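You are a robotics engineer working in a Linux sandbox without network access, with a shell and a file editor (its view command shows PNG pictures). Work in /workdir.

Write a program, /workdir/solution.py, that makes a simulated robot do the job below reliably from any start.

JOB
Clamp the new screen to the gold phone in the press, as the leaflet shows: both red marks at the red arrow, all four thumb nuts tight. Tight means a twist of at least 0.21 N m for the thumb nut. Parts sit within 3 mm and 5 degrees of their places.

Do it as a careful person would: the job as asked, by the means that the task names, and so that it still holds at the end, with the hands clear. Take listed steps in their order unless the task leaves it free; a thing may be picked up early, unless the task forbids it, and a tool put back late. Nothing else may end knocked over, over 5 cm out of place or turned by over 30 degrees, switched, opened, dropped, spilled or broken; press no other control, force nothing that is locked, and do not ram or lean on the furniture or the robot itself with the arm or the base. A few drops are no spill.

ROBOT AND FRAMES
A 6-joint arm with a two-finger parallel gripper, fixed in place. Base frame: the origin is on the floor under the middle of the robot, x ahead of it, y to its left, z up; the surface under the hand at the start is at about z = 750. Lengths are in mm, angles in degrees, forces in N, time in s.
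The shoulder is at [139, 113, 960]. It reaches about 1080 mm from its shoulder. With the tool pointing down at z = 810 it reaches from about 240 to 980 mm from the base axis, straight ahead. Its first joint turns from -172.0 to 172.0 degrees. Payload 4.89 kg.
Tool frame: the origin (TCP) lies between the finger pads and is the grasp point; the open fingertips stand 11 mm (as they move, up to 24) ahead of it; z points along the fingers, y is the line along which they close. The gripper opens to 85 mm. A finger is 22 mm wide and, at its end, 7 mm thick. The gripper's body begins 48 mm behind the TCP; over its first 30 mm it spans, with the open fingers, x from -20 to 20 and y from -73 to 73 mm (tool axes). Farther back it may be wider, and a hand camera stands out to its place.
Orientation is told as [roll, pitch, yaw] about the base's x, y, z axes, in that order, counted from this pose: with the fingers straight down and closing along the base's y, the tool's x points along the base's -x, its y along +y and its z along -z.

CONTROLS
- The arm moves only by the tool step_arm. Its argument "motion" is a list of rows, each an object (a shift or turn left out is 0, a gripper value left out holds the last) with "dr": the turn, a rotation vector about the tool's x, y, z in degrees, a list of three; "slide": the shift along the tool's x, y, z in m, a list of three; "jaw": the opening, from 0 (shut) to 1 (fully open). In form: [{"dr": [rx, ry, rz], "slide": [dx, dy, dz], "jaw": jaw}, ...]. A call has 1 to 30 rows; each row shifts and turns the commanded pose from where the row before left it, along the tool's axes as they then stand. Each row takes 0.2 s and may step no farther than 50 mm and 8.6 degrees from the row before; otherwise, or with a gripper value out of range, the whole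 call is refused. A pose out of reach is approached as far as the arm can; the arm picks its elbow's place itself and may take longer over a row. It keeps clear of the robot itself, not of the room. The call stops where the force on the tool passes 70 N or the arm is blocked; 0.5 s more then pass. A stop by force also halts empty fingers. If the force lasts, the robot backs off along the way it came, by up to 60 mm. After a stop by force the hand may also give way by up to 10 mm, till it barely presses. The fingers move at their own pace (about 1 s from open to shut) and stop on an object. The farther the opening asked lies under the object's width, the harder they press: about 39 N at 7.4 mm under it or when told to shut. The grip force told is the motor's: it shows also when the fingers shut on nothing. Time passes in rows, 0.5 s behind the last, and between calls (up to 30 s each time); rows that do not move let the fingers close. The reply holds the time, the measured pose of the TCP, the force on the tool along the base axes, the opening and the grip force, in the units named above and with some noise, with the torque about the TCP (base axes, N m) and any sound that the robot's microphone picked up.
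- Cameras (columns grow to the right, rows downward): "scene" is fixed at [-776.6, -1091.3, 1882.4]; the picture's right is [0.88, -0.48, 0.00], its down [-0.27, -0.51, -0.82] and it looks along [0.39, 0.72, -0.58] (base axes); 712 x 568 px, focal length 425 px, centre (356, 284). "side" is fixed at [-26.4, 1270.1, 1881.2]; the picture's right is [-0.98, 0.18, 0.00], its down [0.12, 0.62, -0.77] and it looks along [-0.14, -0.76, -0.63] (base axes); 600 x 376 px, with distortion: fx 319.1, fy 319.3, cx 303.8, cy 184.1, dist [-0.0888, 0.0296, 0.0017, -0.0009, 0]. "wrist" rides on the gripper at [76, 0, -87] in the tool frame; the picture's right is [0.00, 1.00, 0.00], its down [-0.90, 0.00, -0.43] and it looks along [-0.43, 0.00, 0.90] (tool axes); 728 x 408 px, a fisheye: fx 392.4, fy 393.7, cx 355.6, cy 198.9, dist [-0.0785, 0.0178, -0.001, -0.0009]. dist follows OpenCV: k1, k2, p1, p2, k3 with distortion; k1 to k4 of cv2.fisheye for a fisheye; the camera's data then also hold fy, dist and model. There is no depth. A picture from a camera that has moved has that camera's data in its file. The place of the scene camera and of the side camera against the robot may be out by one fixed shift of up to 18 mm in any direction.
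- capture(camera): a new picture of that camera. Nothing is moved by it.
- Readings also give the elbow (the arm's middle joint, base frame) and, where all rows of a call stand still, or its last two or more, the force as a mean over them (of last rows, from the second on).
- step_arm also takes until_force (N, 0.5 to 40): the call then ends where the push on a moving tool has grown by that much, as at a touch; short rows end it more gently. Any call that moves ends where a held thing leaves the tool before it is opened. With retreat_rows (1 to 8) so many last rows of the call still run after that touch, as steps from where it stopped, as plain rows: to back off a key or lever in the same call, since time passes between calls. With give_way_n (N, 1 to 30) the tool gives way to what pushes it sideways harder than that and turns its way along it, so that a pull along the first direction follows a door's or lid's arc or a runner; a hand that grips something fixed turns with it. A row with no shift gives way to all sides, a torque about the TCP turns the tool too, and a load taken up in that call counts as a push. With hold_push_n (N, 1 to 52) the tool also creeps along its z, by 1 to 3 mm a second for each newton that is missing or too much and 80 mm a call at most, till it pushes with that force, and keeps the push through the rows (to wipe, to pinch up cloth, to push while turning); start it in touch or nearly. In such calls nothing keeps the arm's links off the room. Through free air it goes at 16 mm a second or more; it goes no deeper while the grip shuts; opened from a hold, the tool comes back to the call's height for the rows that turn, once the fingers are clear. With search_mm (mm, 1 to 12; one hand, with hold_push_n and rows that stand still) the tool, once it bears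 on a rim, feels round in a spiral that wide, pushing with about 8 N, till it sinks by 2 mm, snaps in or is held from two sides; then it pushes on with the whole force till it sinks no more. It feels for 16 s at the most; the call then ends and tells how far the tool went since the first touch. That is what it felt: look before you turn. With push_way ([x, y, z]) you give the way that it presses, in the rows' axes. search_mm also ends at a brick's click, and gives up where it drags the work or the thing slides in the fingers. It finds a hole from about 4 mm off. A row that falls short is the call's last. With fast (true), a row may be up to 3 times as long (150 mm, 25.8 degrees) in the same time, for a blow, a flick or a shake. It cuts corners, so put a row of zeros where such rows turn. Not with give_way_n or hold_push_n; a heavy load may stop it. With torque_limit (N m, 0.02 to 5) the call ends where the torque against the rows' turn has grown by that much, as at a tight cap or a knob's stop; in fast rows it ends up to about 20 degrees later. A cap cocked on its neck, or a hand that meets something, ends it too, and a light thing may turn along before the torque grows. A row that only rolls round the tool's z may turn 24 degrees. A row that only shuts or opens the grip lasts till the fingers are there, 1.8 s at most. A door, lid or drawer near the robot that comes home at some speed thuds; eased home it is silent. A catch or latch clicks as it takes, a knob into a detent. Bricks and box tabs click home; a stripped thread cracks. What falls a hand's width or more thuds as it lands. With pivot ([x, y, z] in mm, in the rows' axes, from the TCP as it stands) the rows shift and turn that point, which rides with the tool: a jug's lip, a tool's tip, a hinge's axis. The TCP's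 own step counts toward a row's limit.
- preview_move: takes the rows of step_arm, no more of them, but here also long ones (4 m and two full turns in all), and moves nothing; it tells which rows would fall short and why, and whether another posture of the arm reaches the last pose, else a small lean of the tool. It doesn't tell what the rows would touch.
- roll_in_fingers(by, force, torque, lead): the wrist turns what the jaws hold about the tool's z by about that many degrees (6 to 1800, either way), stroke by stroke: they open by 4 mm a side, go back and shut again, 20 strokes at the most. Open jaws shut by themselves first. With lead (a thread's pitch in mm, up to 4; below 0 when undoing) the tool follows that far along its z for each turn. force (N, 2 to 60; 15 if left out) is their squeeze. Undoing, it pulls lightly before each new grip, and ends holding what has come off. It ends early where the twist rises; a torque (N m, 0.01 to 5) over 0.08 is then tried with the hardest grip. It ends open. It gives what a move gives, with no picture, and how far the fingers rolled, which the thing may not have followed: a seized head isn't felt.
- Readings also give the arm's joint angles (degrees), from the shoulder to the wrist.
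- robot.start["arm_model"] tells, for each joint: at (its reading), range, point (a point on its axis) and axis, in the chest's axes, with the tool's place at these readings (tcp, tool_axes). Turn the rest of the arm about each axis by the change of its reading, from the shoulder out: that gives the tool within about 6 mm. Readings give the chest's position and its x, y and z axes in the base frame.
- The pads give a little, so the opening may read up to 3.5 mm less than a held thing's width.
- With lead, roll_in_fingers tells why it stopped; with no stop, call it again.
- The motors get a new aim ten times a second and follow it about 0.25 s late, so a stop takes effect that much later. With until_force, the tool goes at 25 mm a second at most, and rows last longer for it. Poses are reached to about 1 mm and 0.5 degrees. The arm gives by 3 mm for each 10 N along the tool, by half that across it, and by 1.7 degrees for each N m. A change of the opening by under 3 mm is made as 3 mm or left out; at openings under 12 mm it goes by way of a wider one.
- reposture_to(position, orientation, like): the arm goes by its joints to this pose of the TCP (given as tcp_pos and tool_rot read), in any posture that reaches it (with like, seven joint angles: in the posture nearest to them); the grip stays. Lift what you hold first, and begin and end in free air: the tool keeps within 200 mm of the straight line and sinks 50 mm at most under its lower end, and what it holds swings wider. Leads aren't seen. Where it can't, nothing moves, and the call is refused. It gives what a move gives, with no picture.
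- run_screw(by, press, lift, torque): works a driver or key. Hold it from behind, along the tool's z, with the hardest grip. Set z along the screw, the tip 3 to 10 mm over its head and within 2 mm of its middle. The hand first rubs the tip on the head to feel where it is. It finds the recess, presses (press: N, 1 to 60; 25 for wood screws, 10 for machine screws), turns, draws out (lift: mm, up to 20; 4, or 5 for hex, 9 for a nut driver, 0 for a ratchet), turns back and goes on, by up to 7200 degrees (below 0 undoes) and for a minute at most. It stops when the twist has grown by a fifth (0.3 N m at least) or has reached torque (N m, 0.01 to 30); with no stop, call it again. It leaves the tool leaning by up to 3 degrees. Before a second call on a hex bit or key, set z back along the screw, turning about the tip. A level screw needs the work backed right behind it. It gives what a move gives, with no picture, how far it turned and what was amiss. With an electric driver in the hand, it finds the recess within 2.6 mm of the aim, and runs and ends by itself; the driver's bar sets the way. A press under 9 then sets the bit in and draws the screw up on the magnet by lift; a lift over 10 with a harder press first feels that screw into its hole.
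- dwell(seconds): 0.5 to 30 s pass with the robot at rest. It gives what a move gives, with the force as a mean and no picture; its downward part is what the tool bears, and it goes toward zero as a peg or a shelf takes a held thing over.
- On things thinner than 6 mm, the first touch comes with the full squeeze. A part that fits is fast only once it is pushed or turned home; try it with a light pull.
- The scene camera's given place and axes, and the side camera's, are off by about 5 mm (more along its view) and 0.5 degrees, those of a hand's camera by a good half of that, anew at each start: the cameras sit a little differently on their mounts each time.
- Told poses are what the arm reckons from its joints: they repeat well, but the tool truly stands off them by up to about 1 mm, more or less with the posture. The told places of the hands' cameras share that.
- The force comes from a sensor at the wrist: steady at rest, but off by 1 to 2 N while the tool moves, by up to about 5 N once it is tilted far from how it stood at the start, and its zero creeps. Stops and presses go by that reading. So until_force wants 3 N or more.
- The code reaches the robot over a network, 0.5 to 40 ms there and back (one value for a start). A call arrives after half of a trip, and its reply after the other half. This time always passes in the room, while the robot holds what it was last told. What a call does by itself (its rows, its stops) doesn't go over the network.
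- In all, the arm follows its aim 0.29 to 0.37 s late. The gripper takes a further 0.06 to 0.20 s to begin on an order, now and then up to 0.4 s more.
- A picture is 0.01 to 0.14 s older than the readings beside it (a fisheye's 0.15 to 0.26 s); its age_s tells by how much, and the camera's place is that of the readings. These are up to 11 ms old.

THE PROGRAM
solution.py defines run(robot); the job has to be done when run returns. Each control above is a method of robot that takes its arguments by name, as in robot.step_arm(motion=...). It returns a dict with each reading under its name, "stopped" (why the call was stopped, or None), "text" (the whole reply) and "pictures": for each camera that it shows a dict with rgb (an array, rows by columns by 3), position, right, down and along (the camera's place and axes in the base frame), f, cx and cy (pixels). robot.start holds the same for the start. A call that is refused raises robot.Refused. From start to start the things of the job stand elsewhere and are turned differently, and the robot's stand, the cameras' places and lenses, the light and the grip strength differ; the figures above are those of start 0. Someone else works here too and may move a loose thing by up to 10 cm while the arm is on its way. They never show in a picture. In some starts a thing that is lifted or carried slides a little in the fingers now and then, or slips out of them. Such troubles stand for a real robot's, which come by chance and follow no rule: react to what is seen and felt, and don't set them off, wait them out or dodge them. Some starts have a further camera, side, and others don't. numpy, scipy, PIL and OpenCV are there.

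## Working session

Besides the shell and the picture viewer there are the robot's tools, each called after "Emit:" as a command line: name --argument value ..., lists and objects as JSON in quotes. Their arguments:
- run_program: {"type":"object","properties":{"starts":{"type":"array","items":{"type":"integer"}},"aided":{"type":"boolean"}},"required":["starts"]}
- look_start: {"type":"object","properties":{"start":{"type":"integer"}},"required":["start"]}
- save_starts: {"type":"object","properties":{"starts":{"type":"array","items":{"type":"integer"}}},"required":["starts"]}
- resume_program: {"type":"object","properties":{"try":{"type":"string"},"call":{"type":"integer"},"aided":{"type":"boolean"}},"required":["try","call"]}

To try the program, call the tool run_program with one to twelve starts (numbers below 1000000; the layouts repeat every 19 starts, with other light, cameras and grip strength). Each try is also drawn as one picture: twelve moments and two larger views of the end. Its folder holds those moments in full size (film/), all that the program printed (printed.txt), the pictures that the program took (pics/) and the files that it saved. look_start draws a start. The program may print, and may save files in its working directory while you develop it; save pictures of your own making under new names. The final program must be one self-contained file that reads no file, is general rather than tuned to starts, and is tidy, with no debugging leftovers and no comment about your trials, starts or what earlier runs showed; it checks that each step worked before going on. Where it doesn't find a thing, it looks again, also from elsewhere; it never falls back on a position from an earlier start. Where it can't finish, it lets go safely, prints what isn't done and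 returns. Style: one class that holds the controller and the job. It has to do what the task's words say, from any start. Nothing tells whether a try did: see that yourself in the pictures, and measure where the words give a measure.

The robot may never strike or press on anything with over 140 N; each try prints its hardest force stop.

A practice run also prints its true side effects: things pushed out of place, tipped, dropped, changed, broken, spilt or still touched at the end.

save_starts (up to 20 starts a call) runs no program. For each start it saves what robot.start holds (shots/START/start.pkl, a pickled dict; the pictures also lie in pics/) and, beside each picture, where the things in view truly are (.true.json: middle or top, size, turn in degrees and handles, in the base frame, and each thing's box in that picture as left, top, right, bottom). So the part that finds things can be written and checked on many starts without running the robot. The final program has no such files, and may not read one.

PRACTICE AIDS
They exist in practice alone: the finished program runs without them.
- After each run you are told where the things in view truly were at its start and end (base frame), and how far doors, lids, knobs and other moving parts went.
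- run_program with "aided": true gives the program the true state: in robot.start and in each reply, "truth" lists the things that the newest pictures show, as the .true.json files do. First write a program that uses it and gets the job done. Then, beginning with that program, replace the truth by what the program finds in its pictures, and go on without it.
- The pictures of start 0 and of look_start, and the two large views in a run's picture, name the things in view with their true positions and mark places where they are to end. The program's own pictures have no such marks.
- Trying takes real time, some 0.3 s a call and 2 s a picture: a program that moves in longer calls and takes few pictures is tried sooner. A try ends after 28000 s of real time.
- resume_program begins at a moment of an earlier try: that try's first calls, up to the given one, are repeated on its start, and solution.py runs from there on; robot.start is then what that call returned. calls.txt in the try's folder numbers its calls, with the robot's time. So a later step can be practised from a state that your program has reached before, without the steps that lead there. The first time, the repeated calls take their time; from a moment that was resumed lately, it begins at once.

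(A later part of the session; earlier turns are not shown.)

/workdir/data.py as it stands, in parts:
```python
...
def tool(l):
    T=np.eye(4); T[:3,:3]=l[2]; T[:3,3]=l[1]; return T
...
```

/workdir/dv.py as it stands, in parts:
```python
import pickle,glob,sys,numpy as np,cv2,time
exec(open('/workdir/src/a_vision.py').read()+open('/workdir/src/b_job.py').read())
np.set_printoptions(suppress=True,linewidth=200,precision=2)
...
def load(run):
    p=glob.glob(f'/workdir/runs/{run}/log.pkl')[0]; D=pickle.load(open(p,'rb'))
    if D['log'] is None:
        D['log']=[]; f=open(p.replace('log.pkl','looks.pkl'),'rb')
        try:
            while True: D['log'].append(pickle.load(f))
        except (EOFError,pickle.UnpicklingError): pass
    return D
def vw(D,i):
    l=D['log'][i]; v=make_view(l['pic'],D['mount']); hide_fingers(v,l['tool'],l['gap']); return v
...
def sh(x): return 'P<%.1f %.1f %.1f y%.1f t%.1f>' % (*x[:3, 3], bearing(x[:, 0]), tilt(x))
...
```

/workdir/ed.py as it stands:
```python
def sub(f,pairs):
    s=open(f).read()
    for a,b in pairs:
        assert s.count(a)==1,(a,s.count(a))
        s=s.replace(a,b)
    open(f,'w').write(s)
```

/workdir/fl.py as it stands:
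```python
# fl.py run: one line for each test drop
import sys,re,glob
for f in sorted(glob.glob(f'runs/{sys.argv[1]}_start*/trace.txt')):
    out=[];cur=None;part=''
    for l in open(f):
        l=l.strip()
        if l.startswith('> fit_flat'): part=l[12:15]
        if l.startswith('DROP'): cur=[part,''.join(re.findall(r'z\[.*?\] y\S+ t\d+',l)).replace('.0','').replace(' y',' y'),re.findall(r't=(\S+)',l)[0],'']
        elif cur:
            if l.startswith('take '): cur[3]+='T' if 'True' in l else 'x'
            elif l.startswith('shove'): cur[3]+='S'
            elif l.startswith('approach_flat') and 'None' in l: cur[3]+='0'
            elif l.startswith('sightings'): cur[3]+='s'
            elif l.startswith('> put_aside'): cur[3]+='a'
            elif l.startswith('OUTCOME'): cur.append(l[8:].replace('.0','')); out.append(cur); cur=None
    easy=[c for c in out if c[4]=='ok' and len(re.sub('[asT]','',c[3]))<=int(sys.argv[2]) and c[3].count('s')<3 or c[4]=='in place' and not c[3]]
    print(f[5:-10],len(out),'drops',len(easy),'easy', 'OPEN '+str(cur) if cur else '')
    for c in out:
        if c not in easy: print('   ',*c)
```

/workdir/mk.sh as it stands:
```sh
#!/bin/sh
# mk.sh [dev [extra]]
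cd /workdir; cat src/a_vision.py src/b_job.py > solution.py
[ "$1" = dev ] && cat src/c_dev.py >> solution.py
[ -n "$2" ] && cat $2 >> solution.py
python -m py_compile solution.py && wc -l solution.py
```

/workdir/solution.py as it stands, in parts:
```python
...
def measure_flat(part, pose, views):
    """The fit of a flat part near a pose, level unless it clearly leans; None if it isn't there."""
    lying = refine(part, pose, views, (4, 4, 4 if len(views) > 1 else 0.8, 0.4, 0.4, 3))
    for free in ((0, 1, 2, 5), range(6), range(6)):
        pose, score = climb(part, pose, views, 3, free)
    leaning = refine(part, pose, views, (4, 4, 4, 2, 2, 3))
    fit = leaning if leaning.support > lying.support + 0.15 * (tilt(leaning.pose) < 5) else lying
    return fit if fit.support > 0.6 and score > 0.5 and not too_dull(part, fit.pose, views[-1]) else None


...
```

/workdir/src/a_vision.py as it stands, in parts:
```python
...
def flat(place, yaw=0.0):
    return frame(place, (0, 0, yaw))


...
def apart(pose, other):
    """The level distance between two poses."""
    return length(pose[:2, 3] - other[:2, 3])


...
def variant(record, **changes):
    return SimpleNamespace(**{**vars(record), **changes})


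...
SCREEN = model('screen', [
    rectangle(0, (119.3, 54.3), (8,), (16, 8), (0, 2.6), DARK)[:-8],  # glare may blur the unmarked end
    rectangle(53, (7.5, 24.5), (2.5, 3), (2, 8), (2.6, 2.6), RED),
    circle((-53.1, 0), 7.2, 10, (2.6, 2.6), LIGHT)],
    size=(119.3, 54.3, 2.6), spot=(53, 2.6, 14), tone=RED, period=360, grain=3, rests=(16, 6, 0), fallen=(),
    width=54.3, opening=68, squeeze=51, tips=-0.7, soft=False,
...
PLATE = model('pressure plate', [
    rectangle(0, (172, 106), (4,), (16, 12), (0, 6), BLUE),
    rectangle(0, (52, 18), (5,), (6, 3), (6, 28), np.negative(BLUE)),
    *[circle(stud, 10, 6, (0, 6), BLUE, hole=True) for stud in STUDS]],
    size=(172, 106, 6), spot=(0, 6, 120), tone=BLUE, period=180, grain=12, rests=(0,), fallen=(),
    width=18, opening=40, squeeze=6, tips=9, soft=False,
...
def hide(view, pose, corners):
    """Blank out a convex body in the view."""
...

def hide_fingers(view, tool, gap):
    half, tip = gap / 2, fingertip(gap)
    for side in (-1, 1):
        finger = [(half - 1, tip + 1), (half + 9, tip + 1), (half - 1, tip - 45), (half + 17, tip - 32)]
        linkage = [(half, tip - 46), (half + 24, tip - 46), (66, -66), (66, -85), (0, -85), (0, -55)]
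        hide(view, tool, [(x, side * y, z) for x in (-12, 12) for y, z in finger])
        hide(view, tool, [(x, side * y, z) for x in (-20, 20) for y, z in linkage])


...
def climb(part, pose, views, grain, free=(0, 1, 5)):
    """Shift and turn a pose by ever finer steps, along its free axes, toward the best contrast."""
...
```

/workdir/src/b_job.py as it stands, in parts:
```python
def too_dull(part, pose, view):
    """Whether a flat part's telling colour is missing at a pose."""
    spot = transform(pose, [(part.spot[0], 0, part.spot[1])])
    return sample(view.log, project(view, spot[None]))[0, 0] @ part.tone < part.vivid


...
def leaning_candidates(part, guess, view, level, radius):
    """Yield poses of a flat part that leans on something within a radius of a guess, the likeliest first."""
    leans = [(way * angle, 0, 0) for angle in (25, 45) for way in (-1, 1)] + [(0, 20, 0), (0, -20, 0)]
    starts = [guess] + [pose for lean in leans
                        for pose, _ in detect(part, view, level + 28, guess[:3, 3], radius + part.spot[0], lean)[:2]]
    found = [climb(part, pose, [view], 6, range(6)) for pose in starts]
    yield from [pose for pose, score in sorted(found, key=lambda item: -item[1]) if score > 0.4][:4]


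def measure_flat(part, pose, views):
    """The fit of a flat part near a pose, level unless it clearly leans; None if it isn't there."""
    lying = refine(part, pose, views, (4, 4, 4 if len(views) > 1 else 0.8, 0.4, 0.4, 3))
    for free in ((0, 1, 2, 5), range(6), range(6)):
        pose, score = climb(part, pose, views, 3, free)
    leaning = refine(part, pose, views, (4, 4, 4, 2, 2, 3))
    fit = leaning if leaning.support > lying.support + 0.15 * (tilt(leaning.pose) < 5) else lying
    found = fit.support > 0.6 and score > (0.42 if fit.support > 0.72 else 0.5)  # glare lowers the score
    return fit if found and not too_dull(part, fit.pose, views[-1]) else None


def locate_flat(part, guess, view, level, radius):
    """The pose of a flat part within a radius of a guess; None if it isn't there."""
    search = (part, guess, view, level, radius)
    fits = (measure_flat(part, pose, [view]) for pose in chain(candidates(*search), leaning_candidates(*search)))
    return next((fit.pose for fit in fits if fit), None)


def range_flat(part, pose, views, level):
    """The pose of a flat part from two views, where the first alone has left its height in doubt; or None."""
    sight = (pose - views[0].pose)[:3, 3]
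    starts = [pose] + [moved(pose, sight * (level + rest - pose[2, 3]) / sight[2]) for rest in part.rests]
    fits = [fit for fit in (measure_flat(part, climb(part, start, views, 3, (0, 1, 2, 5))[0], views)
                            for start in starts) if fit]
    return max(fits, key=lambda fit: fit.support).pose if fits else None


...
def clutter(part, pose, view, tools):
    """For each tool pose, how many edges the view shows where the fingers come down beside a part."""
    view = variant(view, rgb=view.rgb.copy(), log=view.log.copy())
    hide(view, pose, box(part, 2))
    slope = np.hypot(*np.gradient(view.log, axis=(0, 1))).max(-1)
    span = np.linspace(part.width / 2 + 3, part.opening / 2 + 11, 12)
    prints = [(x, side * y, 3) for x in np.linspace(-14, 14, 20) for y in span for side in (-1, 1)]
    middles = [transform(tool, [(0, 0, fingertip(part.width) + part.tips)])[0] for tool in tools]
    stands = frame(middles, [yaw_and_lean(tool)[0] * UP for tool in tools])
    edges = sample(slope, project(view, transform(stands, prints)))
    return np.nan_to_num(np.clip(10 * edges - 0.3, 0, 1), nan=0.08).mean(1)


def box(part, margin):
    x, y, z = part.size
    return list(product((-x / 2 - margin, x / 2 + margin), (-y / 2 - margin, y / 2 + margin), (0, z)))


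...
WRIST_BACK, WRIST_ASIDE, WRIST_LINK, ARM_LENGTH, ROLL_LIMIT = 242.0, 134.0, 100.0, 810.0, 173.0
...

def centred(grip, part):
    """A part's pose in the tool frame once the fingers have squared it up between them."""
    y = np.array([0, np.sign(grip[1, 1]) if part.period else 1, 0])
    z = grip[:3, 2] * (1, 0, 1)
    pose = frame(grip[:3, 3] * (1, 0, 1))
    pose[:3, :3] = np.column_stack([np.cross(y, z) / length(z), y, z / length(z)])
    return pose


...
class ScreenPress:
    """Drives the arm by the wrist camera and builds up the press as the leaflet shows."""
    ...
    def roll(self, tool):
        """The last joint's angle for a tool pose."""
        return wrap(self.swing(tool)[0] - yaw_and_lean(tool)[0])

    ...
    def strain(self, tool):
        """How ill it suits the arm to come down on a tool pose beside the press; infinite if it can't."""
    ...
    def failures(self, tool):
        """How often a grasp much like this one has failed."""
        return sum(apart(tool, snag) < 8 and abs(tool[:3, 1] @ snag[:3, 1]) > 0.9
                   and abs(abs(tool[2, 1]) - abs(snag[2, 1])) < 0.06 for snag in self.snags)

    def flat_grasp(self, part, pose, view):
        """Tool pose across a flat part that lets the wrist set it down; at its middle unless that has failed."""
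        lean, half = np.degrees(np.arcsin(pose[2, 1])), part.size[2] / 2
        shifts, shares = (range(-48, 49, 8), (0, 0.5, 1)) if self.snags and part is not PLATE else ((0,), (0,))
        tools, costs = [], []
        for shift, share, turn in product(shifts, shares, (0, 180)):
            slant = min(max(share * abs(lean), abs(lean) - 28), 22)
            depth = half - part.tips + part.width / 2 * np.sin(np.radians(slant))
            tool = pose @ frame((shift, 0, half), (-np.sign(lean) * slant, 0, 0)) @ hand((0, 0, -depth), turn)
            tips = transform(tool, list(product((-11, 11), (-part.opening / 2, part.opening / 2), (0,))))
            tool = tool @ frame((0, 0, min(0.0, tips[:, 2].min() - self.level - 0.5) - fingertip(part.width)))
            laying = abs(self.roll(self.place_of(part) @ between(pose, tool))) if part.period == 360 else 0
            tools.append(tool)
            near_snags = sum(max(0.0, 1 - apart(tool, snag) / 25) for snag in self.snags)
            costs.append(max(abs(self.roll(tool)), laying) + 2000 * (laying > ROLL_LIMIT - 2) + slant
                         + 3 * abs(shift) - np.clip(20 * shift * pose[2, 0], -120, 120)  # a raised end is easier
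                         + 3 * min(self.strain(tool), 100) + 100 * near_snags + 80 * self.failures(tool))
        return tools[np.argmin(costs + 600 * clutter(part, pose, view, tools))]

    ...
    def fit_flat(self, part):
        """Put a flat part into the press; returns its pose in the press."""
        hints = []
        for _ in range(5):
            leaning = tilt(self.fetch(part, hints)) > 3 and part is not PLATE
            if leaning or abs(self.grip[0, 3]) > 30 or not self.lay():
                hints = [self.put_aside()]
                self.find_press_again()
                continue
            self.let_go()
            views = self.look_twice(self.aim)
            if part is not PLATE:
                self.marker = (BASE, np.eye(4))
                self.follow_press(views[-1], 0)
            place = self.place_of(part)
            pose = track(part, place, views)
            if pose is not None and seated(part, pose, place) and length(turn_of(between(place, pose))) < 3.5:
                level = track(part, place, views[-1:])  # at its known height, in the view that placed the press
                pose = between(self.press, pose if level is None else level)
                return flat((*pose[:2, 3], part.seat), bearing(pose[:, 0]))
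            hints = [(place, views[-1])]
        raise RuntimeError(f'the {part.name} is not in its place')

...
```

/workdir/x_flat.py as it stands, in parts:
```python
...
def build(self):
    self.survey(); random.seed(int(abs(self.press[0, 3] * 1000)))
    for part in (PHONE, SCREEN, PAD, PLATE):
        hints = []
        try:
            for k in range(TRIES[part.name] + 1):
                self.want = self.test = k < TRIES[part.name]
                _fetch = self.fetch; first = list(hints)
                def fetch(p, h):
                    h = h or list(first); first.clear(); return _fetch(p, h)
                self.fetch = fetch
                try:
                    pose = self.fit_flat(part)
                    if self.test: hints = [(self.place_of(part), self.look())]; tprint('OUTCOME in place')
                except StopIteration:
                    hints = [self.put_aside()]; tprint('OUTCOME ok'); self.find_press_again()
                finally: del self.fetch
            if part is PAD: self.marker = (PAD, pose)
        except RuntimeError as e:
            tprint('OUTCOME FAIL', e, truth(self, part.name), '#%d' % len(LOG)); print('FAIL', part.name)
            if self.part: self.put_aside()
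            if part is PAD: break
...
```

```bash
cd /workdir && cp src/a_vision_v8.py src/a_vision.py && cat > e3.py <<'E'
from ed import sub
s=open('src/b_job.py').read()
sub('src/b_job.py',[
("""    found = fit.support > 0.6 and score > (0.42 if fit.support > 0.72 else 0.5)  # glare lowers the score
    return fit if found and not too_dull(part, fit.pose, views[-1]) else None
""","""    return fit if fit.support > 0.6 and score > 0.5 and not too_dull(part, fit.pose, views[-1]) else None
"""),
("""    search = (part, guess, view, level, radius)
    fits = (measure_flat(part, pose, [view]) for pose in chain(candidates(*search), leaning_candidates(*search)))
    return next((fit.pose for fit in fits if fit), None)
""","""    fits = (measure_flat(part, pose, [seen]) for seen in (view, without_glare(view))
            for source in (candidates, leaning_candidates) for pose in source(part, guess, seen, level, radius))
    return next((fit.pose for fit in fits if fit), None)
"""),
("""    fits = [fit for fit in (measure_flat(part, climb(part, start, views, 3, (0, 1, 2, 5))[0], views)
                            for start in starts) if fit]
    return max(fits, key=lambda fit: fit.support).pose if fits else None
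""","""    for seen in (views, [without_glare(view) for view in views]):
        fits = [measure_flat(part, climb(part, start, seen, 3, (0, 1, 2, 5))[0], seen) for start in starts]
        if any(fits):
            return max(filter(None, fits), key=lambda fit: fit.support).pose
    return None
"""),
('''    """Yield poses of a flat part that leans on something within a radius of a guess, the likeliest first."""''',
 '''    """Poses of a flat part that leans on something within a radius of a guess, the likeliest first."""'''),
("    yield from [pose for pose, score in sorted(found","    return [pose for pose, score in sorted(found"),
("""        shifts, shares = (range(-48, 49, 8), (0, 0.5, 1)) if self.snags and part is not PLATE else ((0,), (0,))
        tools, costs = [], []
        for shift, share, turn in product(shifts, shares, (0, 180)):
            slant = min(max(share * abs(lean), abs(lean) - 28), 22)
""","""        shifts = range(-48, 49, 8) if self.snags and part is not PLATE else (0,)
        slants = np.clip((abs(lean) - 28, abs(lean)), 0, 22)  # the fingers square to the part, or upright
        tools, costs = [], []
        for shift, slant, turn in product(shifts, slants, (0, 180)):
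"""),
("""            near_snags = sum(max(0.0, 1 - apart(tool, snag) / 25) for snag in self.snags)
            costs.append(max(abs(self.roll(tool)), laying) + 2000 * (laying > ROLL_LIMIT - 2) + slant
                         + 3 * abs(shift) - np.clip(20 * shift * pose[2, 0], -120, 120)  # a raised end is easier
                         + 3 * min(self.strain(tool), 100) + 100 * near_snags + 80 * self.failures(tool))
""","""            failed = sum(max(0.0, 100 - 4 * apart(tool, snag)) + 15 * equally_slanted(tool, snag) for snag in self.snags)
            costs.append(max(abs(self.roll(tool)), laying) + 2000 * (laying > ROLL_LIMIT - 2)
                         + slant * (-5 if part is SCREEN else 1)  # only upright fingers get down to a thin edge
                         + 3 * abs(shift) - np.clip(20 * shift * pose[2, 0], -120, 120)  # a raised end is easier
                         + 3 * min(self.strain(tool), 100) + failed + 80 * self.failures(tool))
"""),
("""        return sum(apart(tool, snag) < 8 and abs(tool[:3, 1] @ snag[:3, 1]) > 0.9
                   and abs(abs(tool[2, 1]) - abs(snag[2, 1])) < 0.06 for snag in self.snags)
""","""        return sum(apart(tool, snag) < 8 and abs(tool[:3, 1] @ snag[:3, 1]) > 0.9 and equally_slanted(tool, snag)
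                   for snag in self.snags)
"""),
("""def centred(grip, part):""","""def equally_slanted(tool, other):
    return abs(abs(tool[2, 1]) - abs(other[2, 1])) < 0.06


def centred(grip, part):"""),
("""    view = variant(view, rgb=view.rgb.copy(), log=view.log.copy())
    hide(view, pose, box(part, 2))""","""    view = copy_of(view)
    hide(view, pose, box(part, 2))"""),
("""        hints = []
        for _ in range(5):
            leaning""","""        hints = []
        for _ in range(8):
            leaning"""),
])
sub('src/a_vision.py',[
("""def hide_fingers(view, tool, gap):""",'''def copy_of(view):
    return variant(view, rgb=view.rgb.copy(), log=view.log.copy())


def without_glare(view):
    """The view with the lamp's reflections blanked out."""
    glare = cv2.dilate(np.uint8(np.nan_to_num(view.rgb).min(-1) > 215), np.ones((11, 11), np.uint8)) > 0
    view = copy_of(view)
    view.rgb[glare] = view.log[glare] = np.nan
    return view


def hide_fingers(view, tool, gap):'''),
])
E
python e3.py && ./mk.sh && awk 'length>120' solution.py; cat > t92.py <<'E'
from dv import *
D=load('065_start1')
for i,g in ((239,(520.2,-72.5,1.7)),(261,(521.8,-72,1.3)),(270,(520.3,-72.9,2.5)),(292,(521.4,-73.6,-.6))):
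    v=vw(D,i); t=time.time(); p=locate_flat(SCREEN,flat((g[0],g[1],765.3),g[2]),v,D['level'],150); print(i,p is not None and sh(p),time.time()-t)
E
python t92.py; grep -n "chain" solution.py; cat runs/060_start99/trace.txt | grep -n -B22 -A8 'WATCH.*(\[[0-9]*.0, 8[0-9][0-9]' | cut -c1-170 | tail -50
```

```text
1403 solution.py
            failed = sum(max(0.0, 100 - 4 * apart(tool, snag)) + 15 * equally_slanted(tool, snag) for snag in self.snags)
239 P<514.0 -73.2 768.2 y-2.1 t6.3> 4.3845438957214355
261 P<513.8 -72.8 768.9 y-2.4 t5.6> 4.608987808227539
270 P<514.1 -72.9 768.6 y-2.3 t5.8> 4.347297430038452
292 P<514.0 -72.8 768.9 y-2.4 t5.6> 4.661429166793823
6:from itertools import chain, islice, product
1089:        for guess, view in islice(chain(hints, self.search(part)), 14):
```

```bash
cd /workdir && python - <<'E'
from ed import sub
sub('src/b_job.py',[("""            failed = sum(max(0.0, 100 - 4 * apart(tool, snag)) + 15 * equally_slanted(tool, snag) for snag in self.snags)
""","""            failed = sum(max(0, 100 - 4 * apart(tool, snag)) + 15 * equally_slanted(tool, snag) for snag in self.snags)
""")])
E
./mk.sh; awk 'length>120' solution.py; ls runs/060_start99; grep -c WATCH runs/060_start99/trace.txt; grep -E 'WATCH|ease|nudge' runs/060_start99/trace.txt | cut -c1-150 | sed -e 's/TRUE.*//' | head -90
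```

```text
1403 solution.py
calls.txt
film
film.png
pics
printed.txt
solution.py
trace.txt
truth0.txt
0
```

```bash
cd /workdir && wc runs/06[01]_start99/{trace,printed,truth0}.txt; tail -60 runs/060_start99/solution.py | head -70; head -c 2500 runs/060_start99/trace.txt
```

```text
   46  1135 12624 runs/060_start99/trace.txt
   24   279  1807 runs/061_start99/trace.txt
    0     0     0 runs/060_start99/printed.txt
    0     0     0 runs/061_start99/printed.txt
    1   293  2310 runs/060_start99/truth0.txt
   71  1707 16741 total
def run(robot):
    def rep(tag, r):
        T = [t for t in r.get('truth') or [] if t['name'] in ('yellow buffer', 'thumb nut', 'blue pressure plate', 'orange foam pad', 'new screen', 'press base', 'gold phone body')]
        s = ' '.join('%s%s%s/t%s/y%s' % (t['name'].split()[-1][:3], [round(v) for v in t['centre'][:2]], t.get('foot_top_z'), t.get('tilt'), t.get('yaw')) for t in sorted(T, key=lambda t: (t['name'], t['centre'][0])))
        print(tag, r['time_s'], 'F', r['wrist_force'], 'T', r['ft_torque'], r['finger_gap'], r['grasp_force'], r['stopped'] or '', '\n    ', s if s != last[0] else '=', file=f, flush=True); last[0] = s
    f = open('trace.txt', 'w'); last = ['']
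    print(robot.start.get('truth'), file=open('truth0.txt', 'w'))
    rep('start', robot.start)
    rep('jaw', robot.step_arm(motion=[{'jaw': 22 / 85}]))
    for k in range(18):
        rep('roll%d' % k, robot.step_arm(motion=[{'dr': [0, 0, 5]}]))
    rep('open', robot.step_arm(motion=[{'jaw': 38 / 85}]))
    rep('up', robot.step_arm(motion=[{'slide': [0, 0, -0.035]}]))
    rep('up', robot.step_arm(motion=[{'slide': [0, 0, -0.035]}]))
    robot.capture(camera='wrist')
start 1230.6 F [0.3, -0.7, -0.5] T [0.09, 0.07, 0.02] 38.2 0.0  
     pla[593, -291][783.0, 811.0]/t0/y-81.0 bod[593, -291][766.0, 775.0]/t0/y-81.0 scr[593, -292][773.0, 776.0]/t0/y-81.0 pad[593, -291][775.0, 783.0]/t0/y99.0 bas[593, -291][750.0, 811.0]/t0/y-81.0 nut[515, -262][802.0, 817.0]/t0/y-61.0 nut[528, -343][802.0, 817.0]/t0/y107.0 nut[657, -239][801.0, 816.0]/t0/y22.0 nut[670, -320][802.0, 817.0]/t0/y-62.0 buf[515, -262][789.0, 801.0]/t0/y2.0 buf[528, -343][789.0, 801.0]/t0/y-75.0 buf[658, -239][789.0, 801.0]/t0/y16.0 buf[670, -320][789.0, 801.0]/t0/y14.0
jaw 1231.8 F [0.3, -0.9, 0.0] T [0.08, 0.08, 0.04] 26.1 19.3  
     =
roll0 1232.6 F [0.1, -0.6, 0.4] T [0.1, 0.07, 0.05] 26.1 18.9  
     pla[593, -291][783.0, 811.0]/t0/y-81.0 bod[593, -291][766.0, 775.0]/t0/y-81.0 scr[593, -292][773.0, 776.0]/t0/y-81.0 pad[593, -291][775.0, 783.0]/t0/y99.0 bas[593, -291][750.0, 811.0]/t0/y-81.0 nut[515, -262][802.0, 817.0]/t0/y-61.0 nut[528, -343][802.0, 817.0]/t0/y102.0 nut[657, -239][801.0, 816.0]/t0/y22.0 nut[670, -320][802.0, 817.0]/t0/y-62.0 buf[515, -262][789.0, 801.0]/t0/y2.0 buf[528, -343][789.0, 801.0]/t0/y-75.0 buf[658, -239][789.0, 801.0]/t0/y16.0 buf[670, -320][789.0, 801.0]/t0/y14.0
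roll1 1233.4 F [0.3, -0.6, 0.2] T [0.09, 0.11, 0.04] 26.1 18.6  
     pla[593, -291][783.0, 811.0]/t0/y-81.0 bod[593, -291][766.0, 775.0]/t0/y-81.0 scr[593, -292][773.0, 776.0]/t0/y-81.0 pad[593, -291][775.0, 783.0]/t0/y99.0 bas[593, -291][750.0, 811.0]/t0/y-81.0 nut[515, -262][802.0, 817.0]/t0/y-61.0 nut[528, -343][802.0, 817.0]/t0/y97.0 nut[657, -239][801.0, 816.0]/t0/y22.0 nut[670, -320][802.0, 817.0]/t0/y-62.0 buf[515, -262][789.0, 801.0]/t0/y2.0 buf[528, -343][789.0, 801.0]/t0/y-75.0 buf[658, -239][789.0, 801.0]/t0/y16.0 buf[670, -320][789.0, 801.0]/t0/y14.0
roll2 1234.3 F [0.1, -1.3, -0.2] T [0.18, 0.04, 0.05] 26.1 18.8  
     pla[593, -291][783.0, 811.0]/t0/y-81.0 bod[593, -291][766.0, 775.0]/t0/y-81.0 scr[593, -292][773.0, 776.0]/t0/y-81.0 pad[593, -291][775.0, 783.0]/t0/y99.0 bas[593, -291][750.0, 811.0]/t0/y-81.0 nut[515, -262][802.0, 817.0]/t0/y-61.0 nut[528, -343][802.0, 817.0]/t0/y92.0 nut[657, -239][801.0, 816.0]/t0/y22.0 nut[670, -320][802.0, 817.0]/t0/y-62.0 buf[515, -262][789.0, 801.0]/t0/y2.0 buf[528, -343][789.0, 801.0]/t0/y-75.0 buf[658, -239][789.0, 801.0]/t0/y16.0 buf[670, -320][789.0, 801.0]/t0/y14.0
roll3 1235.1 F [-0.3, -0.5, -0.4] T [0.08, 0.01, 0.04] 26.1 18.9  
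     pla[593, -291][783.0, 811.0]/t0/y-81.0 bod[593, -291][766.0, 775.0]/t0/y-81.
```

```bash
cd /workdir && python - <<'E'
import re
L=open('runs/060_start99/trace.txt').read().split('\n')
prev={}
for a,b in zip(L[::2],L[1::2]):
    items=b.split('/y'); cur=re.findall(r'(\w{3})(\[.*?\])(\[.*?\])/t(\S+?)/y(\S+)',b)
    ch=[c for c in cur if c not in prev] if cur else []
    if cur: prev=cur
    print(a[:90],'|',' '.join(''.join(c[:3]).replace('.0','')+'t'+c[3]+'y'+c[4].replace('.0','') for c in ch) if len(ch)<10 else 'many')
E
```

```text
start 1230.6 F [0.3, -0.7, -0.5] T [0.09, 0.07, 0.02] 38.2 0.0   | many
jaw 1231.8 F [0.3, -0.9, 0.0] T [0.08, 0.08, 0.04] 26.1 19.3   | 
roll0 1232.6 F [0.1, -0.6, 0.4] T [0.1, 0.07, 0.05] 26.1 18.9   | nut[528, -343][802, 817]t0y102
roll1 1233.4 F [0.3, -0.6, 0.2] T [0.09, 0.11, 0.04] 26.1 18.6   | nut[528, -343][802, 817]t0y97
roll2 1234.3 F [0.1, -1.3, -0.2] T [0.18, 0.04, 0.05] 26.1 18.8   | nut[528, -343][802, 817]t0y92
roll3 1235.1 F [-0.3, -0.5, -0.4] T [0.08, 0.01, 0.04] 26.1 18.9   | nut[528, -343][802, 817]t0y87
roll4 1235.9 F [0.4, -1.1, -0.1] T [0.13, 0.09, 0.05] 26.1 19.2   | nut[528, -343][802, 817]t0y82
roll5 1236.7 F [0.0, -0.9, -0.6] T [0.11, 0.05, 0.05] 26.1 19.0   | nut[528, -343][802, 817]t0y77
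roll6 1237.6 F [0.1, -1.1, -0.5] T [0.14, 0.06, 0.04] 26.1 19.1   | nut[528, -343][801, 816]t0y72
roll7 1238.4 F [0.5, -0.7, -0.2] T [0.1, 0.1, 0.05] 26.1 19.5   | nut[528, -343][801, 816]t0y67 buf[670, -321][789, 801]t0y14
roll8 1239.2 F [0.4, -0.9, -0.5] T [0.11, 0.11, 0.04] 26.1 19.0   | nut[528, -343][801, 816]t0y62
roll9 1240.0 F [0.1, -1.0, -0.3] T [0.1, 0.07, 0.05] 26.1 18.8   | nut[528, -343][801, 816]t0y57
roll10 1240.9 F [0.2, -1.1, -0.1] T [0.12, 0.08, 0.06] 26.1 18.8   | nut[528, -343][801, 816]t0y52
roll11 1241.7 F [0.3, -1.0, -0.4] T [0.12, 0.08, 0.03] 26.1 18.5   | nut[528, -343][801, 816]t0y47
roll12 1242.5 F [0.0, -1.0, -0.4] T [0.12, 0.03, 0.05] 26.1 18.9   | nut[528, -343][801, 816]t0y42 buf[658, -240][789, 801]t0y16
roll13 1243.3 F [0.0, -1.0, -0.2] T [0.15, 0.04, 0.05] 26.1 18.9   | nut[528, -343][801, 816]t0y37
roll14 1244.2 F [0.1, -0.4, -0.4] T [0.04, 0.07, 0.09] 26.1 18.6   | nut[528, -343][801, 816]t0y32
roll15 1245.0 F [-0.2, -1.2, -0.2] T [0.2, 0.05, 0.19] 26.1 18.7   | nut[528, -343][801, 816]t0y28 nut[670, -320][801, 817]t1y-82 buf[672, -324][805, 817]t1y7
roll16 1245.8 F [0.6, -1.3, -0.3] T [0.16, 0.11, 0.26] 26.1 18.9   | nut[528, -343][801, 816]t0y23 nut[670, -320][801, 817]t1y-87 buf[671, -324][805, 818]t1y6
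roll17 1246.6 F [0.3, -1.0, -0.4] T [0.08, 0.1, 0.31] 26.1 19.4   | nut[528, -343][801, 816]t0y19 nut[670, -320][801, 817]t0y-106 buf[669, -324][805, 818]t0y-8
open 1247.9 F [0.5, -0.9, -0.3] T [0.12, 0.1, 0.02] 38.2 0.0   | nut[670, -320][801, 817]t1y-107 buf[669, -324][806, 818]t0y-8
up 1248.7 F [0.5, -0.7, -0.9] T [0.1, 0.1, 0.02] 38.2 0.0   | nut[670, -320][801, 817]t0y-103 buf[669, -325][806, 818]t0y-8
up 1249.5 F [-0.1, -1.0, -0.8] T [0.14, 0.02, 0.0] 38.2 0.0   | nut[670, -320][801, 817]t1y-103
```

```bash
cd /workdir && sed -e "s/^TRIES = .*/TRIES = {'phone': 0, 'screen': 8}/" -e "s/for part in (PHONE, SCREEN, PAD, PLATE):/for part in (PHONE, SCREEN):/" x_flat.py > x_scr.py && cat >> x_scr.py <<'E'
_search = ScreenPress.search
ScreenPress.search = lambda self, part: islice(_search(self, part), 2)
E
./mk.sh dev x_scr.py
```

```text
1543 solution.py
```

Emit:
run_program --starts '[0,2,4,5,8,9]' --aided true

```text
start 0: the program ran to its end; ended at 1185 s after 851 calls; force stops 1, the hardest at 70 N; side effects: none; picture: runs/066_start0/film.png
truly, at the start (base frame, mm): press base middle [605.0, -148.0, 781.0], turned -82.0 degrees; gold phone body middle [557.0, -7.0, 770.0], turned -85.0 degrees; new screen middle [549.0, 83.0, 767.0], turned -85.0 degrees; orange foam pad middle [677.0, 48.0, 770.0], turned 5.0 degrees; blue pressure plate middle [595.0, -302.0, 764.0], turned -90.0 degrees; yellow buffer middle [615.0, -394.0, 762.0], turned -26.0 degrees; yellow buffer middle [427.0, -110.0, 756.0], turned 132.0 degrees; yellow buffer middle [408.0, -249.0, 756.0], turned 0.0 degrees; thumb nut middle [511.0, -421.0, 763.0], turned 89.0 degrees; thumb nut middle [573.0, -454.0, 763.0], turned -90.0 degrees; thumb nut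 middle [630.0, -454.0, 763.0], turned -90.0 degrees; thumb nut middle [833.0, -491.0, 757.0], turned -172.0 degrees; ribbed plywood board middle [600.0, 42.0, 758.0], turned -85.0 degrees; plywood peg board middle [601.0, -427.0, 755.0], turned -90.0 degrees
truly, at the end (base frame, mm): press base middle [605.0, -148.0, 781.0], turned -82.0 degrees; gold phone body middle [605.0, -148.0, 770.0], turned -82.0 degrees; new screen middle [572.0, 10.0, 763.0], turned -84.0 degrees; orange foam pad middle [686.0, 20.0, 770.0], turned 5.0 degrees; blue pressure plate middle [595.0, -302.0, 764.0], turned -90.0 degrees; yellow buffer middle [740.0, -394.0, 756.0], turned -109.0 degrees; yellow buffer middle [615.0, -394.0, 762.0], turned -26.0 degrees; yellow buffer middle [427.0, -110.0, 756.0], turned 132.0 degrees; yellow buffer middle [408.0, -249.0, 756.0], turned 0.0 degrees; thumb nut middle [511.0, -421.0, 763.0], turned 89.0 degrees; thumb nut middle [573.0, -454.0, 763.0], turned -90.0 degrees; thumb nut middle [630.0, -454.0, 763.0], turned -90.0 degrees; thumb nut middle [833.0, -491.0, 757.0], turned -172.0 degrees; ribbed plywood board middle [609.0, 11.0, 758.0], turned -85.0 degrees; pink cloth middle [495.0, 258.0, 772.0], its own corners [[453.0, 358.0, 751.0], [455.0, 272.0, 751.0], [557.0, 158.0, 751.0], [561.0, 288.0, 751.0]], 24% lying open; press leaflet middle [886.0, -220.0, 883.0], turned -92.0 degrees
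FAIL screen
Not done: phone, screen, foam pad, pressure plate, buffers, thumb nuts, tightening.
END t=1184 real=1597 cpu=286 mem=368

start 2: the program ran to its end; ended at 1744 s after 1183 calls; force stops 0; side effects: none; picture: runs/066_start2/film.png
truly, at the start (base frame, mm): press base middle [585.0, -73.0, 781.0], turned -2.0 degrees; gold phone body middle [510.0, 114.0, 770.0], turned -95.0 degrees; new screen middle [518.0, 204.0, 767.0], turned -95.0 degrees; orange foam pad middle [638.0, 147.0, 770.0], turned -5.0 degrees; blue pressure plate middle [342.0, -161.0, 764.0], turned 138.0 degrees; yellow buffer middle [436.0, -13.0, 756.0], turned 118.0 degrees; yellow buffer middle [621.0, -311.0, 762.0], turned 97.0 degrees; yellow buffer middle [507.0, -223.0, 756.0], turned 148.0 degrees; yellow buffer middle [662.0, -224.0, 756.0], turned -135.0 degrees; thumb nut middle [460.0, -376.0, 763.0], turned 19.0 degrees; thumb nut middle [533.0, -369.0, 763.0], turned -54.0 degrees; thumb nut middle [579.0, -354.0, 763.0], turned -90.0 degrees; thumb nut middle [697.0, -440.0, 757.0], turned 164.0 degrees; press leaflet middle [808.0, -21.0, 883.0], turned -88.0 degrees; ribbed plywood board middle [561.0, 154.0, 758.0], turned -95.0 degrees; plywood peg board middle [551.0, -327.0, 755.0], turned -90.0 degrees
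truly, at the end (base frame, mm): press base middle [585.0, -73.0, 781.0], turned -2.0 degrees; gold phone body middle [586.0, -72.0, 770.0], turned -2.0 degrees; new screen middle [586.0, -72.0, 774.0], turned -2.0 degrees; orange foam pad middle [643.0, 145.0, 770.0], turned -4.0 degrees; blue pressure plate middle [342.0, -161.0, 764.0], turned 138.0 degrees; yellow buffer middle [436.0, -13.0, 756.0], turned 118.0 degrees; yellow buffer middle [621.0, -311.0, 762.0], turned 97.0 degrees; yellow buffer middle [507.0, -223.0, 756.0], turned 148.0 degrees; yellow buffer middle [662.0, -224.0, 756.0], turned -135.0 degrees; thumb nut middle [460.0, -376.0, 763.0], turned 19.0 degrees; thumb nut middle [533.0, -369.0, 763.0], turned -54.0 degrees; thumb nut middle [579.0, -354.0, 763.0], turned -90.0 degrees; thumb nut middle [697.0, -440.0, 757.0], turned 164.0 degrees; press leaflet middle [808.0, -21.0, 883.0], turned -88.0 degrees; ribbed plywood board middle [566.0, 150.0, 758.0], turned -94.0 degrees; plywood peg board middle [551.0, -327.0, 755.0], turned -90.0 degrees
Not done: phone, screen, foam pad, pressure plate, buffers, thumb nuts, tightening.
END t=1744 real=2369 cpu=466 mem=328

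start 4: the program ran to its end; ended at 1144 s after 807 calls; force stops 0; side effects: none; picture: runs/066_start4/film.png
truly, at the start (base frame, mm): press base middle [593.0, -291.0, 781.0], turned -81.0 degrees; gold phone body middle [525.0, -168.0, 770.0], turned -89.0 degrees; new screen middle [524.0, -78.0, 767.0], turned -89.0 degrees; orange foam pad middle [650.0, -121.0, 770.0], turned 1.0 degrees; blue pressure plate middle [584.0, -433.0, 764.0], turned -90.0 degrees; yellow buffer middle [374.0, -451.0, 756.0], turned -44.0 degrees; yellow buffer middle [382.0, -295.0, 756.0], turned 141.0 degrees; yellow buffer middle [406.0, -357.0, 756.0], turned -171.0 degrees; yellow buffer middle [453.0, -370.0, 756.0], turned 124.0 degrees; thumb nut middle [461.0, -541.0, 763.0], turned -23.0 degrees; thumb nut middle [501.0, -590.0, 763.0], turned -90.0 degrees; thumb nut middle [611.0, -612.0, 763.0], turned 90.0 degrees; thumb nut middle [770.0, -605.0, 757.0], turned -175.0 degrees; ribbed plywood board middle [572.0, -122.0, 758.0], turned -89.0 degrees; pink cloth middle [445.0, 108.0, 772.0], its own corners [[403.0, 208.0, 751.0], [405.0, 122.0, 751.0], [507.0, 8.0, 751.0], [511.0, 138.0, 751.0]], 24% lying open
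truly, at the end (base frame, mm): press base middle [593.0, -291.0, 781.0], turned -81.0 degrees; gold phone body middle [593.0, -292.0, 770.0], turned -80.0 degrees; new screen middle [547.0, -121.0, 763.0], turned -91.0 degrees; orange foam pad middle [655.0, -126.0, 770.0], turned -1.0 degrees; blue pressure plate middle [584.0, -433.0, 764.0], turned -90.0 degrees; yellow buffer middle [382.0, -295.0, 756.0], turned 141.0 degrees; yellow buffer middle [406.0, -357.0, 756.0], turned -171.0 degrees; yellow buffer middle [453.0, -370.0, 756.0], turned 124.0 degrees; thumb nut middle [461.0, -541.0, 763.0], turned -23.0 degrees; thumb nut middle [501.0, -590.0, 763.0], turned -90.0 degrees; thumb nut middle [611.0, -612.0, 763.0], turned 90.0 degrees; thumb nut middle [770.0, -605.0, 757.0], turned -175.0 degrees; ribbed plywood board middle [577.0, -124.0, 758.0], turned -91.0 degrees; press leaflet middle [827.0, -358.0, 883.0], turned -92.0 degrees; pink cloth middle [445.0, 108.0, 772.0], its own corners [[403.0, 208.0, 751.0], [405.0, 122.0, 751.0], [507.0, 8.0, 751.0], [511.0, 138.0, 751.0]], 24% lying open
FAIL screen
Not done: phone, screen, foam pad, pressure plate, buffers, thumb nuts, tightening.
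END t=1144 real=1527 cpu=282 mem=368

start 5: the program ran to its end; ended at 1622 s after 1105 calls; force stops 0; side effects: none; picture: runs/066_start5/film.png
truly, at the start (base frame, mm): press base middle [565.0, -179.0, 781.0], turned 91.0 degrees; gold phone body middle [565.0, -45.0, 770.0], turned -99.0 degrees; new screen middle [578.0, 44.0, 767.0], turned -99.0 degrees; orange foam pad middle [695.0, -20.0, 770.0], turned -9.0 degrees; blue pressure plate middle [647.0, -354.0, 764.0], turned -91.0 degrees; yellow buffer middle [456.0, -310.0, 756.0], turned -169.0 degrees; yellow buffer middle [515.0, -366.0, 756.0], turned 75.0 degrees; yellow buffer middle [706.0, -145.0, 756.0], turned 92.0 degrees; yellow buffer middle [444.0, -477.0, 756.0], turned -78.0 degrees; thumb nut middle [378.0, -341.0, 757.0], turned -117.0 degrees; thumb nut middle [587.0, -447.0, 764.0], turned 108.0 degrees; thumb nut middle [630.0, -504.0, 763.0], turned -90.0 degrees; thumb nut middle [659.0, -456.0, 763.0], turned 12.0 degrees; ribbed plywood board middle [618.0, -8.0, 758.0], turned -99.0 degrees; pink cloth middle [495.0, 208.0, 772.0], its own corners [[453.0, 308.0, 751.0], [455.0, 222.0, 751.0], [557.0, 108.0, 751.0], [561.0, 238.0, 751.0]], 24% lying open
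truly, at the end (base frame, mm): press base middle [565.0, -179.0, 781.0], turned 91.0 degrees; gold phone body middle [565.0, -178.0, 770.0], turned 91.0 degrees; new screen middle [577.0, -39.0, 763.0], turned 150.0 degrees; orange foam pad middle [704.0, -28.0, 770.0], turned -10.0 degrees; blue pressure plate middle [647.0, -354.0, 764.0], turned -91.0 degrees; yellow buffer middle [456.0, -310.0, 756.0], turned -169.0 degrees; yellow buffer middle [515.0, -366.0, 756.0], turned 75.0 degrees; yellow buffer middle [706.0, -145.0, 756.0], turned 92.0 degrees; yellow buffer middle [444.0, -477.0, 756.0], turned -78.0 degrees; thumb nut middle [378.0, -341.0, 757.0], turned -117.0 degrees; thumb nut middle [587.0, -447.0, 764.0], turned 108.0 degrees; thumb nut middle [630.0, -504.0, 763.0], turned -90.0 degrees; thumb nut middle [659.0, -456.0, 763.0], turned 12.0 degrees; ribbed plywood board middle [627.0, -14.0, 758.0], turned -100.0 degrees; pink cloth middle [495.0, 208.0, 772.0], its own corners [[453.0, 308.0, 751.0], [455.0, 222.0, 751.0], [557.0, 108.0, 751.0], [561.0, 238.0, 751.0]], 24% lying open; press leaflet middle [871.0, -339.0, 883.0], turned -95.0 degrees
FAIL screen
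Not done: phone, screen, foam pad, pressure plate, buffers, thumb nuts, tightening.
END t=1622 real=2100 cpu=347 mem=378

start 8: the program ran to its end; ended at 1270 s after 883 calls; force stops 0; side effects: none; picture: runs/066_start8/film.png
truly, at the start (base frame, mm): press base middle [479.0, -233.0, 781.0], turned -90.0 degrees; gold phone body middle [540.0, -105.0, 770.0], turned -82.0 degrees; new screen middle [528.0, -16.0, 767.0], turned -82.0 degrees; orange foam pad middle [658.0, -43.0, 770.0], turned 8.0 degrees; blue pressure plate middle [549.0, -369.0, 764.0], turned -95.0 degrees; yellow buffer middle [419.0, -357.0, 756.0], turned 50.0 degrees; yellow buffer middle [759.0, -509.0, 756.0], turned 100.0 degrees; yellow buffer middle [429.0, -455.0, 756.0], turned 84.0 degrees; yellow buffer middle [372.0, -406.0, 756.0], turned 95.0 degrees; thumb nut middle [531.0, -543.0, 763.0], turned -87.0 degrees; thumb nut middle [588.0, -539.0, 763.0], turned -87.0 degrees; thumb nut middle [688.0, -493.0, 763.0], turned -129.0 degrees; thumb nut middle [837.0, -552.0, 757.0], turned -83.0 degrees; sim reader middle [561.0, -641.0, 765.0], turned -92.0 degrees; plywood peg board middle [614.0, -511.0, 755.0], turned -87.0 degrees
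truly, at the end (base frame, mm): press base middle [479.0, -233.0, 781.0], turned -90.0 degrees; gold phone body middle [480.0, -233.0, 770.0], turned -90.0 degrees; new screen middle [511.0, -82.0, 763.0], turned -81.0 degrees; orange foam pad middle [664.0, -48.0, 770.0], turned 11.0 degrees; blue pressure plate middle [549.0, -369.0, 764.0], turned -95.0 degrees; yellow buffer middle [419.0, -357.0, 756.0], turned 50.0 degrees; yellow buffer middle [759.0, -509.0, 756.0], turned 100.0 degrees; yellow buffer middle [429.0, -455.0, 756.0], turned 84.0 degrees; yellow buffer middle [372.0, -406.0, 756.0], turned 95.0 degrees; thumb nut middle [531.0, -543.0, 763.0], turned -87.0 degrees; thumb nut middle [588.0, -539.0, 763.0], turned -87.0 degrees; thumb nut middle [688.0, -493.0, 763.0], turned -129.0 degrees; thumb nut middle [837.0, -552.0, 757.0], turned -83.0 degrees; ribbed plywood board middle [588.0, -63.0, 758.0], turned -79.0 degrees; pink cloth middle [495.0, 158.0, 772.0], its own corners [[453.0, 258.0, 751.0], [455.0, 172.0, 751.0], [557.0, 58.0, 751.0], [561.0, 188.0, 751.0]], 24% lying open; press leaflet middle [888.0, -256.0, 883.0], turned -100.0 degrees
FAIL screen
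Not done: phone, screen, foam pad, pressure plate, buffers, thumb nuts, tightening.
END t=1270 real=1711 cpu=308 mem=371

start 9: the program ran to its end; ended at 1168 s after 843 calls; force stops 0; side effects: none; picture: runs/066_start9/film.png
truly, at the start (base frame, mm): press base middle [342.0, 575.0, 781.0], turned -1.0 degrees; gold phone body middle [205.0, 464.0, 770.0], turned -2.0 degrees; new screen middle [115.0, 466.0, 767.0], turned -2.0 degrees; orange foam pad middle [163.0, 590.0, 770.0], turned 88.0 degrees; blue pressure plate middle [479.0, 554.0, 764.0], turned -3.0 degrees; yellow buffer middle [635.0, 535.0, 762.0], turned 132.0 degrees; yellow buffer middle [597.0, 497.0, 762.0], turned -44.0 degrees; yellow buffer middle [444.0, 402.0, 756.0], turned -95.0 degrees; yellow buffer middle [518.0, 309.0, 756.0], turned -170.0 degrees; thumb nut middle [715.0, 418.0, 757.0], turned 119.0 degrees; thumb nut middle [659.0, 489.0, 763.0], turned -105.0 degrees; thumb nut middle [641.0, 577.0, 763.0], turned 1.0 degrees; thumb nut middle [534.0, 689.0, 757.0], turned 86.0 degrees; ribbed plywood board middle [161.0, 512.0, 758.0], turned -2.0 degrees; pink cloth middle [-58.0, 445.0, 772.0], its own corners [[-158.0, 403.0, 751.0], [-72.0, 405.0, 751.0], [42.0, 507.0, 751.0], [-87.0, 511.0, 751.0]], 24% lying open; press leaflet middle [386.0, 846.0, 883.0], turned -4.0 degrees
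truly, at the end (base frame, mm): press base middle [342.0, 575.0, 781.0], turned -1.0 degrees; gold phone body middle [343.0, 576.0, 770.0], turned -1.0 degrees; new screen middle [169.0, 505.0, 763.0], turned 8.0 degrees; orange foam pad middle [174.0, 573.0, 785.0], turned 120.0 degrees; blue pressure plate middle [479.0, 554.0, 764.0], turned -3.0 degrees; yellow buffer middle [635.0, 535.0, 762.0], turned 132.0 degrees; yellow buffer middle [597.0, 497.0, 762.0], turned -44.0 degrees; yellow buffer middle [444.0, 402.0, 756.0], turned -95.0 degrees; thumb nut middle [715.0, 418.0, 757.0], turned 119.0 degrees; thumb nut middle [659.0, 489.0, 763.0], turned -105.0 degrees; thumb nut middle [641.0, 577.0, 763.0], turned 1.0 degrees; thumb nut middle [534.0, 689.0, 757.0], turned 86.0 degrees; ribbed plywood board middle [172.0, 518.0, 758.0], turned -1.0 degrees; pink cloth middle [-58.0, 445.0, 772.0], its own corners [[-158.0, 403.0, 751.0], [-72.0, 405.0, 751.0], [42.0, 507.0, 751.0], [-87.0, 511.0, 751.0]], 24% lying open; press leaflet middle [386.0, 846.0, 883.0], turned -4.0 degrees
FAIL screen
Not done: phone, screen, foam pad, pressure plate, buffers, thumb nuts, tightening.
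END t=1168 real=1601 cpu=300 mem=378
```

```bash
cd /workdir && python fl.py 066 0 | cut -c1-190
```

```text
066_start0 1 drops 0 easy 
    scr z[756, 769] y4 t11 165.5 xxxxxxxxxxxxxxssxxxxxxxxxxxxxxsxxxxxxxxxxxxxx FAIL no screen could be found and taken up TRUE[[572, 10] z[756, 769] y6 t11] #165
066_start2 8 drops 1 easy 
    scr z[750, 771] y43 t9 192.6 xxxxx0ssxTaTa ok
    scr z[750, 753] y71 t0 477.8 xTaTa ok
    scr z[750, 753] y73 t0 705.3 xxxxTa ok
    scr z[750, 753] y67 t0 864.3 xx0ssxTaTa ok
    scr z[750, 770] y36 t8 1181.8 xxTaTa ok
    scr z[750, 753] y63 t0 1368.2 xxTa ok
    scr z[750, 753] y69 t0 1547.8 0ssTa ok
066_start4 1 drops 0 easy 
    scr z[756, 772] y6 t14 164.9 xxxxxxxxxxxxxxssxxxxxxxxxxxxxxsxxxxxxxxxxxxxx FAIL no screen could be found and taken up TRUE[[547, -121] z[756, 769] y-1 t11] #157
066_start5 6 drops 2 easy 
    scr z[756, 759] y-100 t0 178.7 xxTa ok
    scr z[755, 779] y-109 t12 394.5 xTaTa ok
    scr z[756, 759] y-102 t0 606.4 xTa ok
    scr z[756, 771] y-120 t13 711.6 xxxxxxxxxxxxxxssxxxxxxxxxxxxxxsxxxxxxxxxxxxxx FAIL no screen could be found and taken up TRUE[[577, -39] z[756, 770] y-120 t12] #223
066_start8 1 drops 0 easy 
    scr z[756, 770] y6 t12 236.4 xxxxxxxxxxxxxxssxxxxxxxxxxxxxxsxxxxxxxxxxxxxx FAIL no screen could be found and taken up TRUE[[511, -82] z[756, 769] y9 t11] #173
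066_start9 2 drops 1 easy 
    scr z[756, 771] y94 t13 270.7 xxxxxxxxxxxxxxssxxxxxxxxxxxxxxsxxxxxxxxxxxxxx FAIL no screen could be found and taken up TRUE[[169, 505] z[756, 770] y98 t12] #171
```

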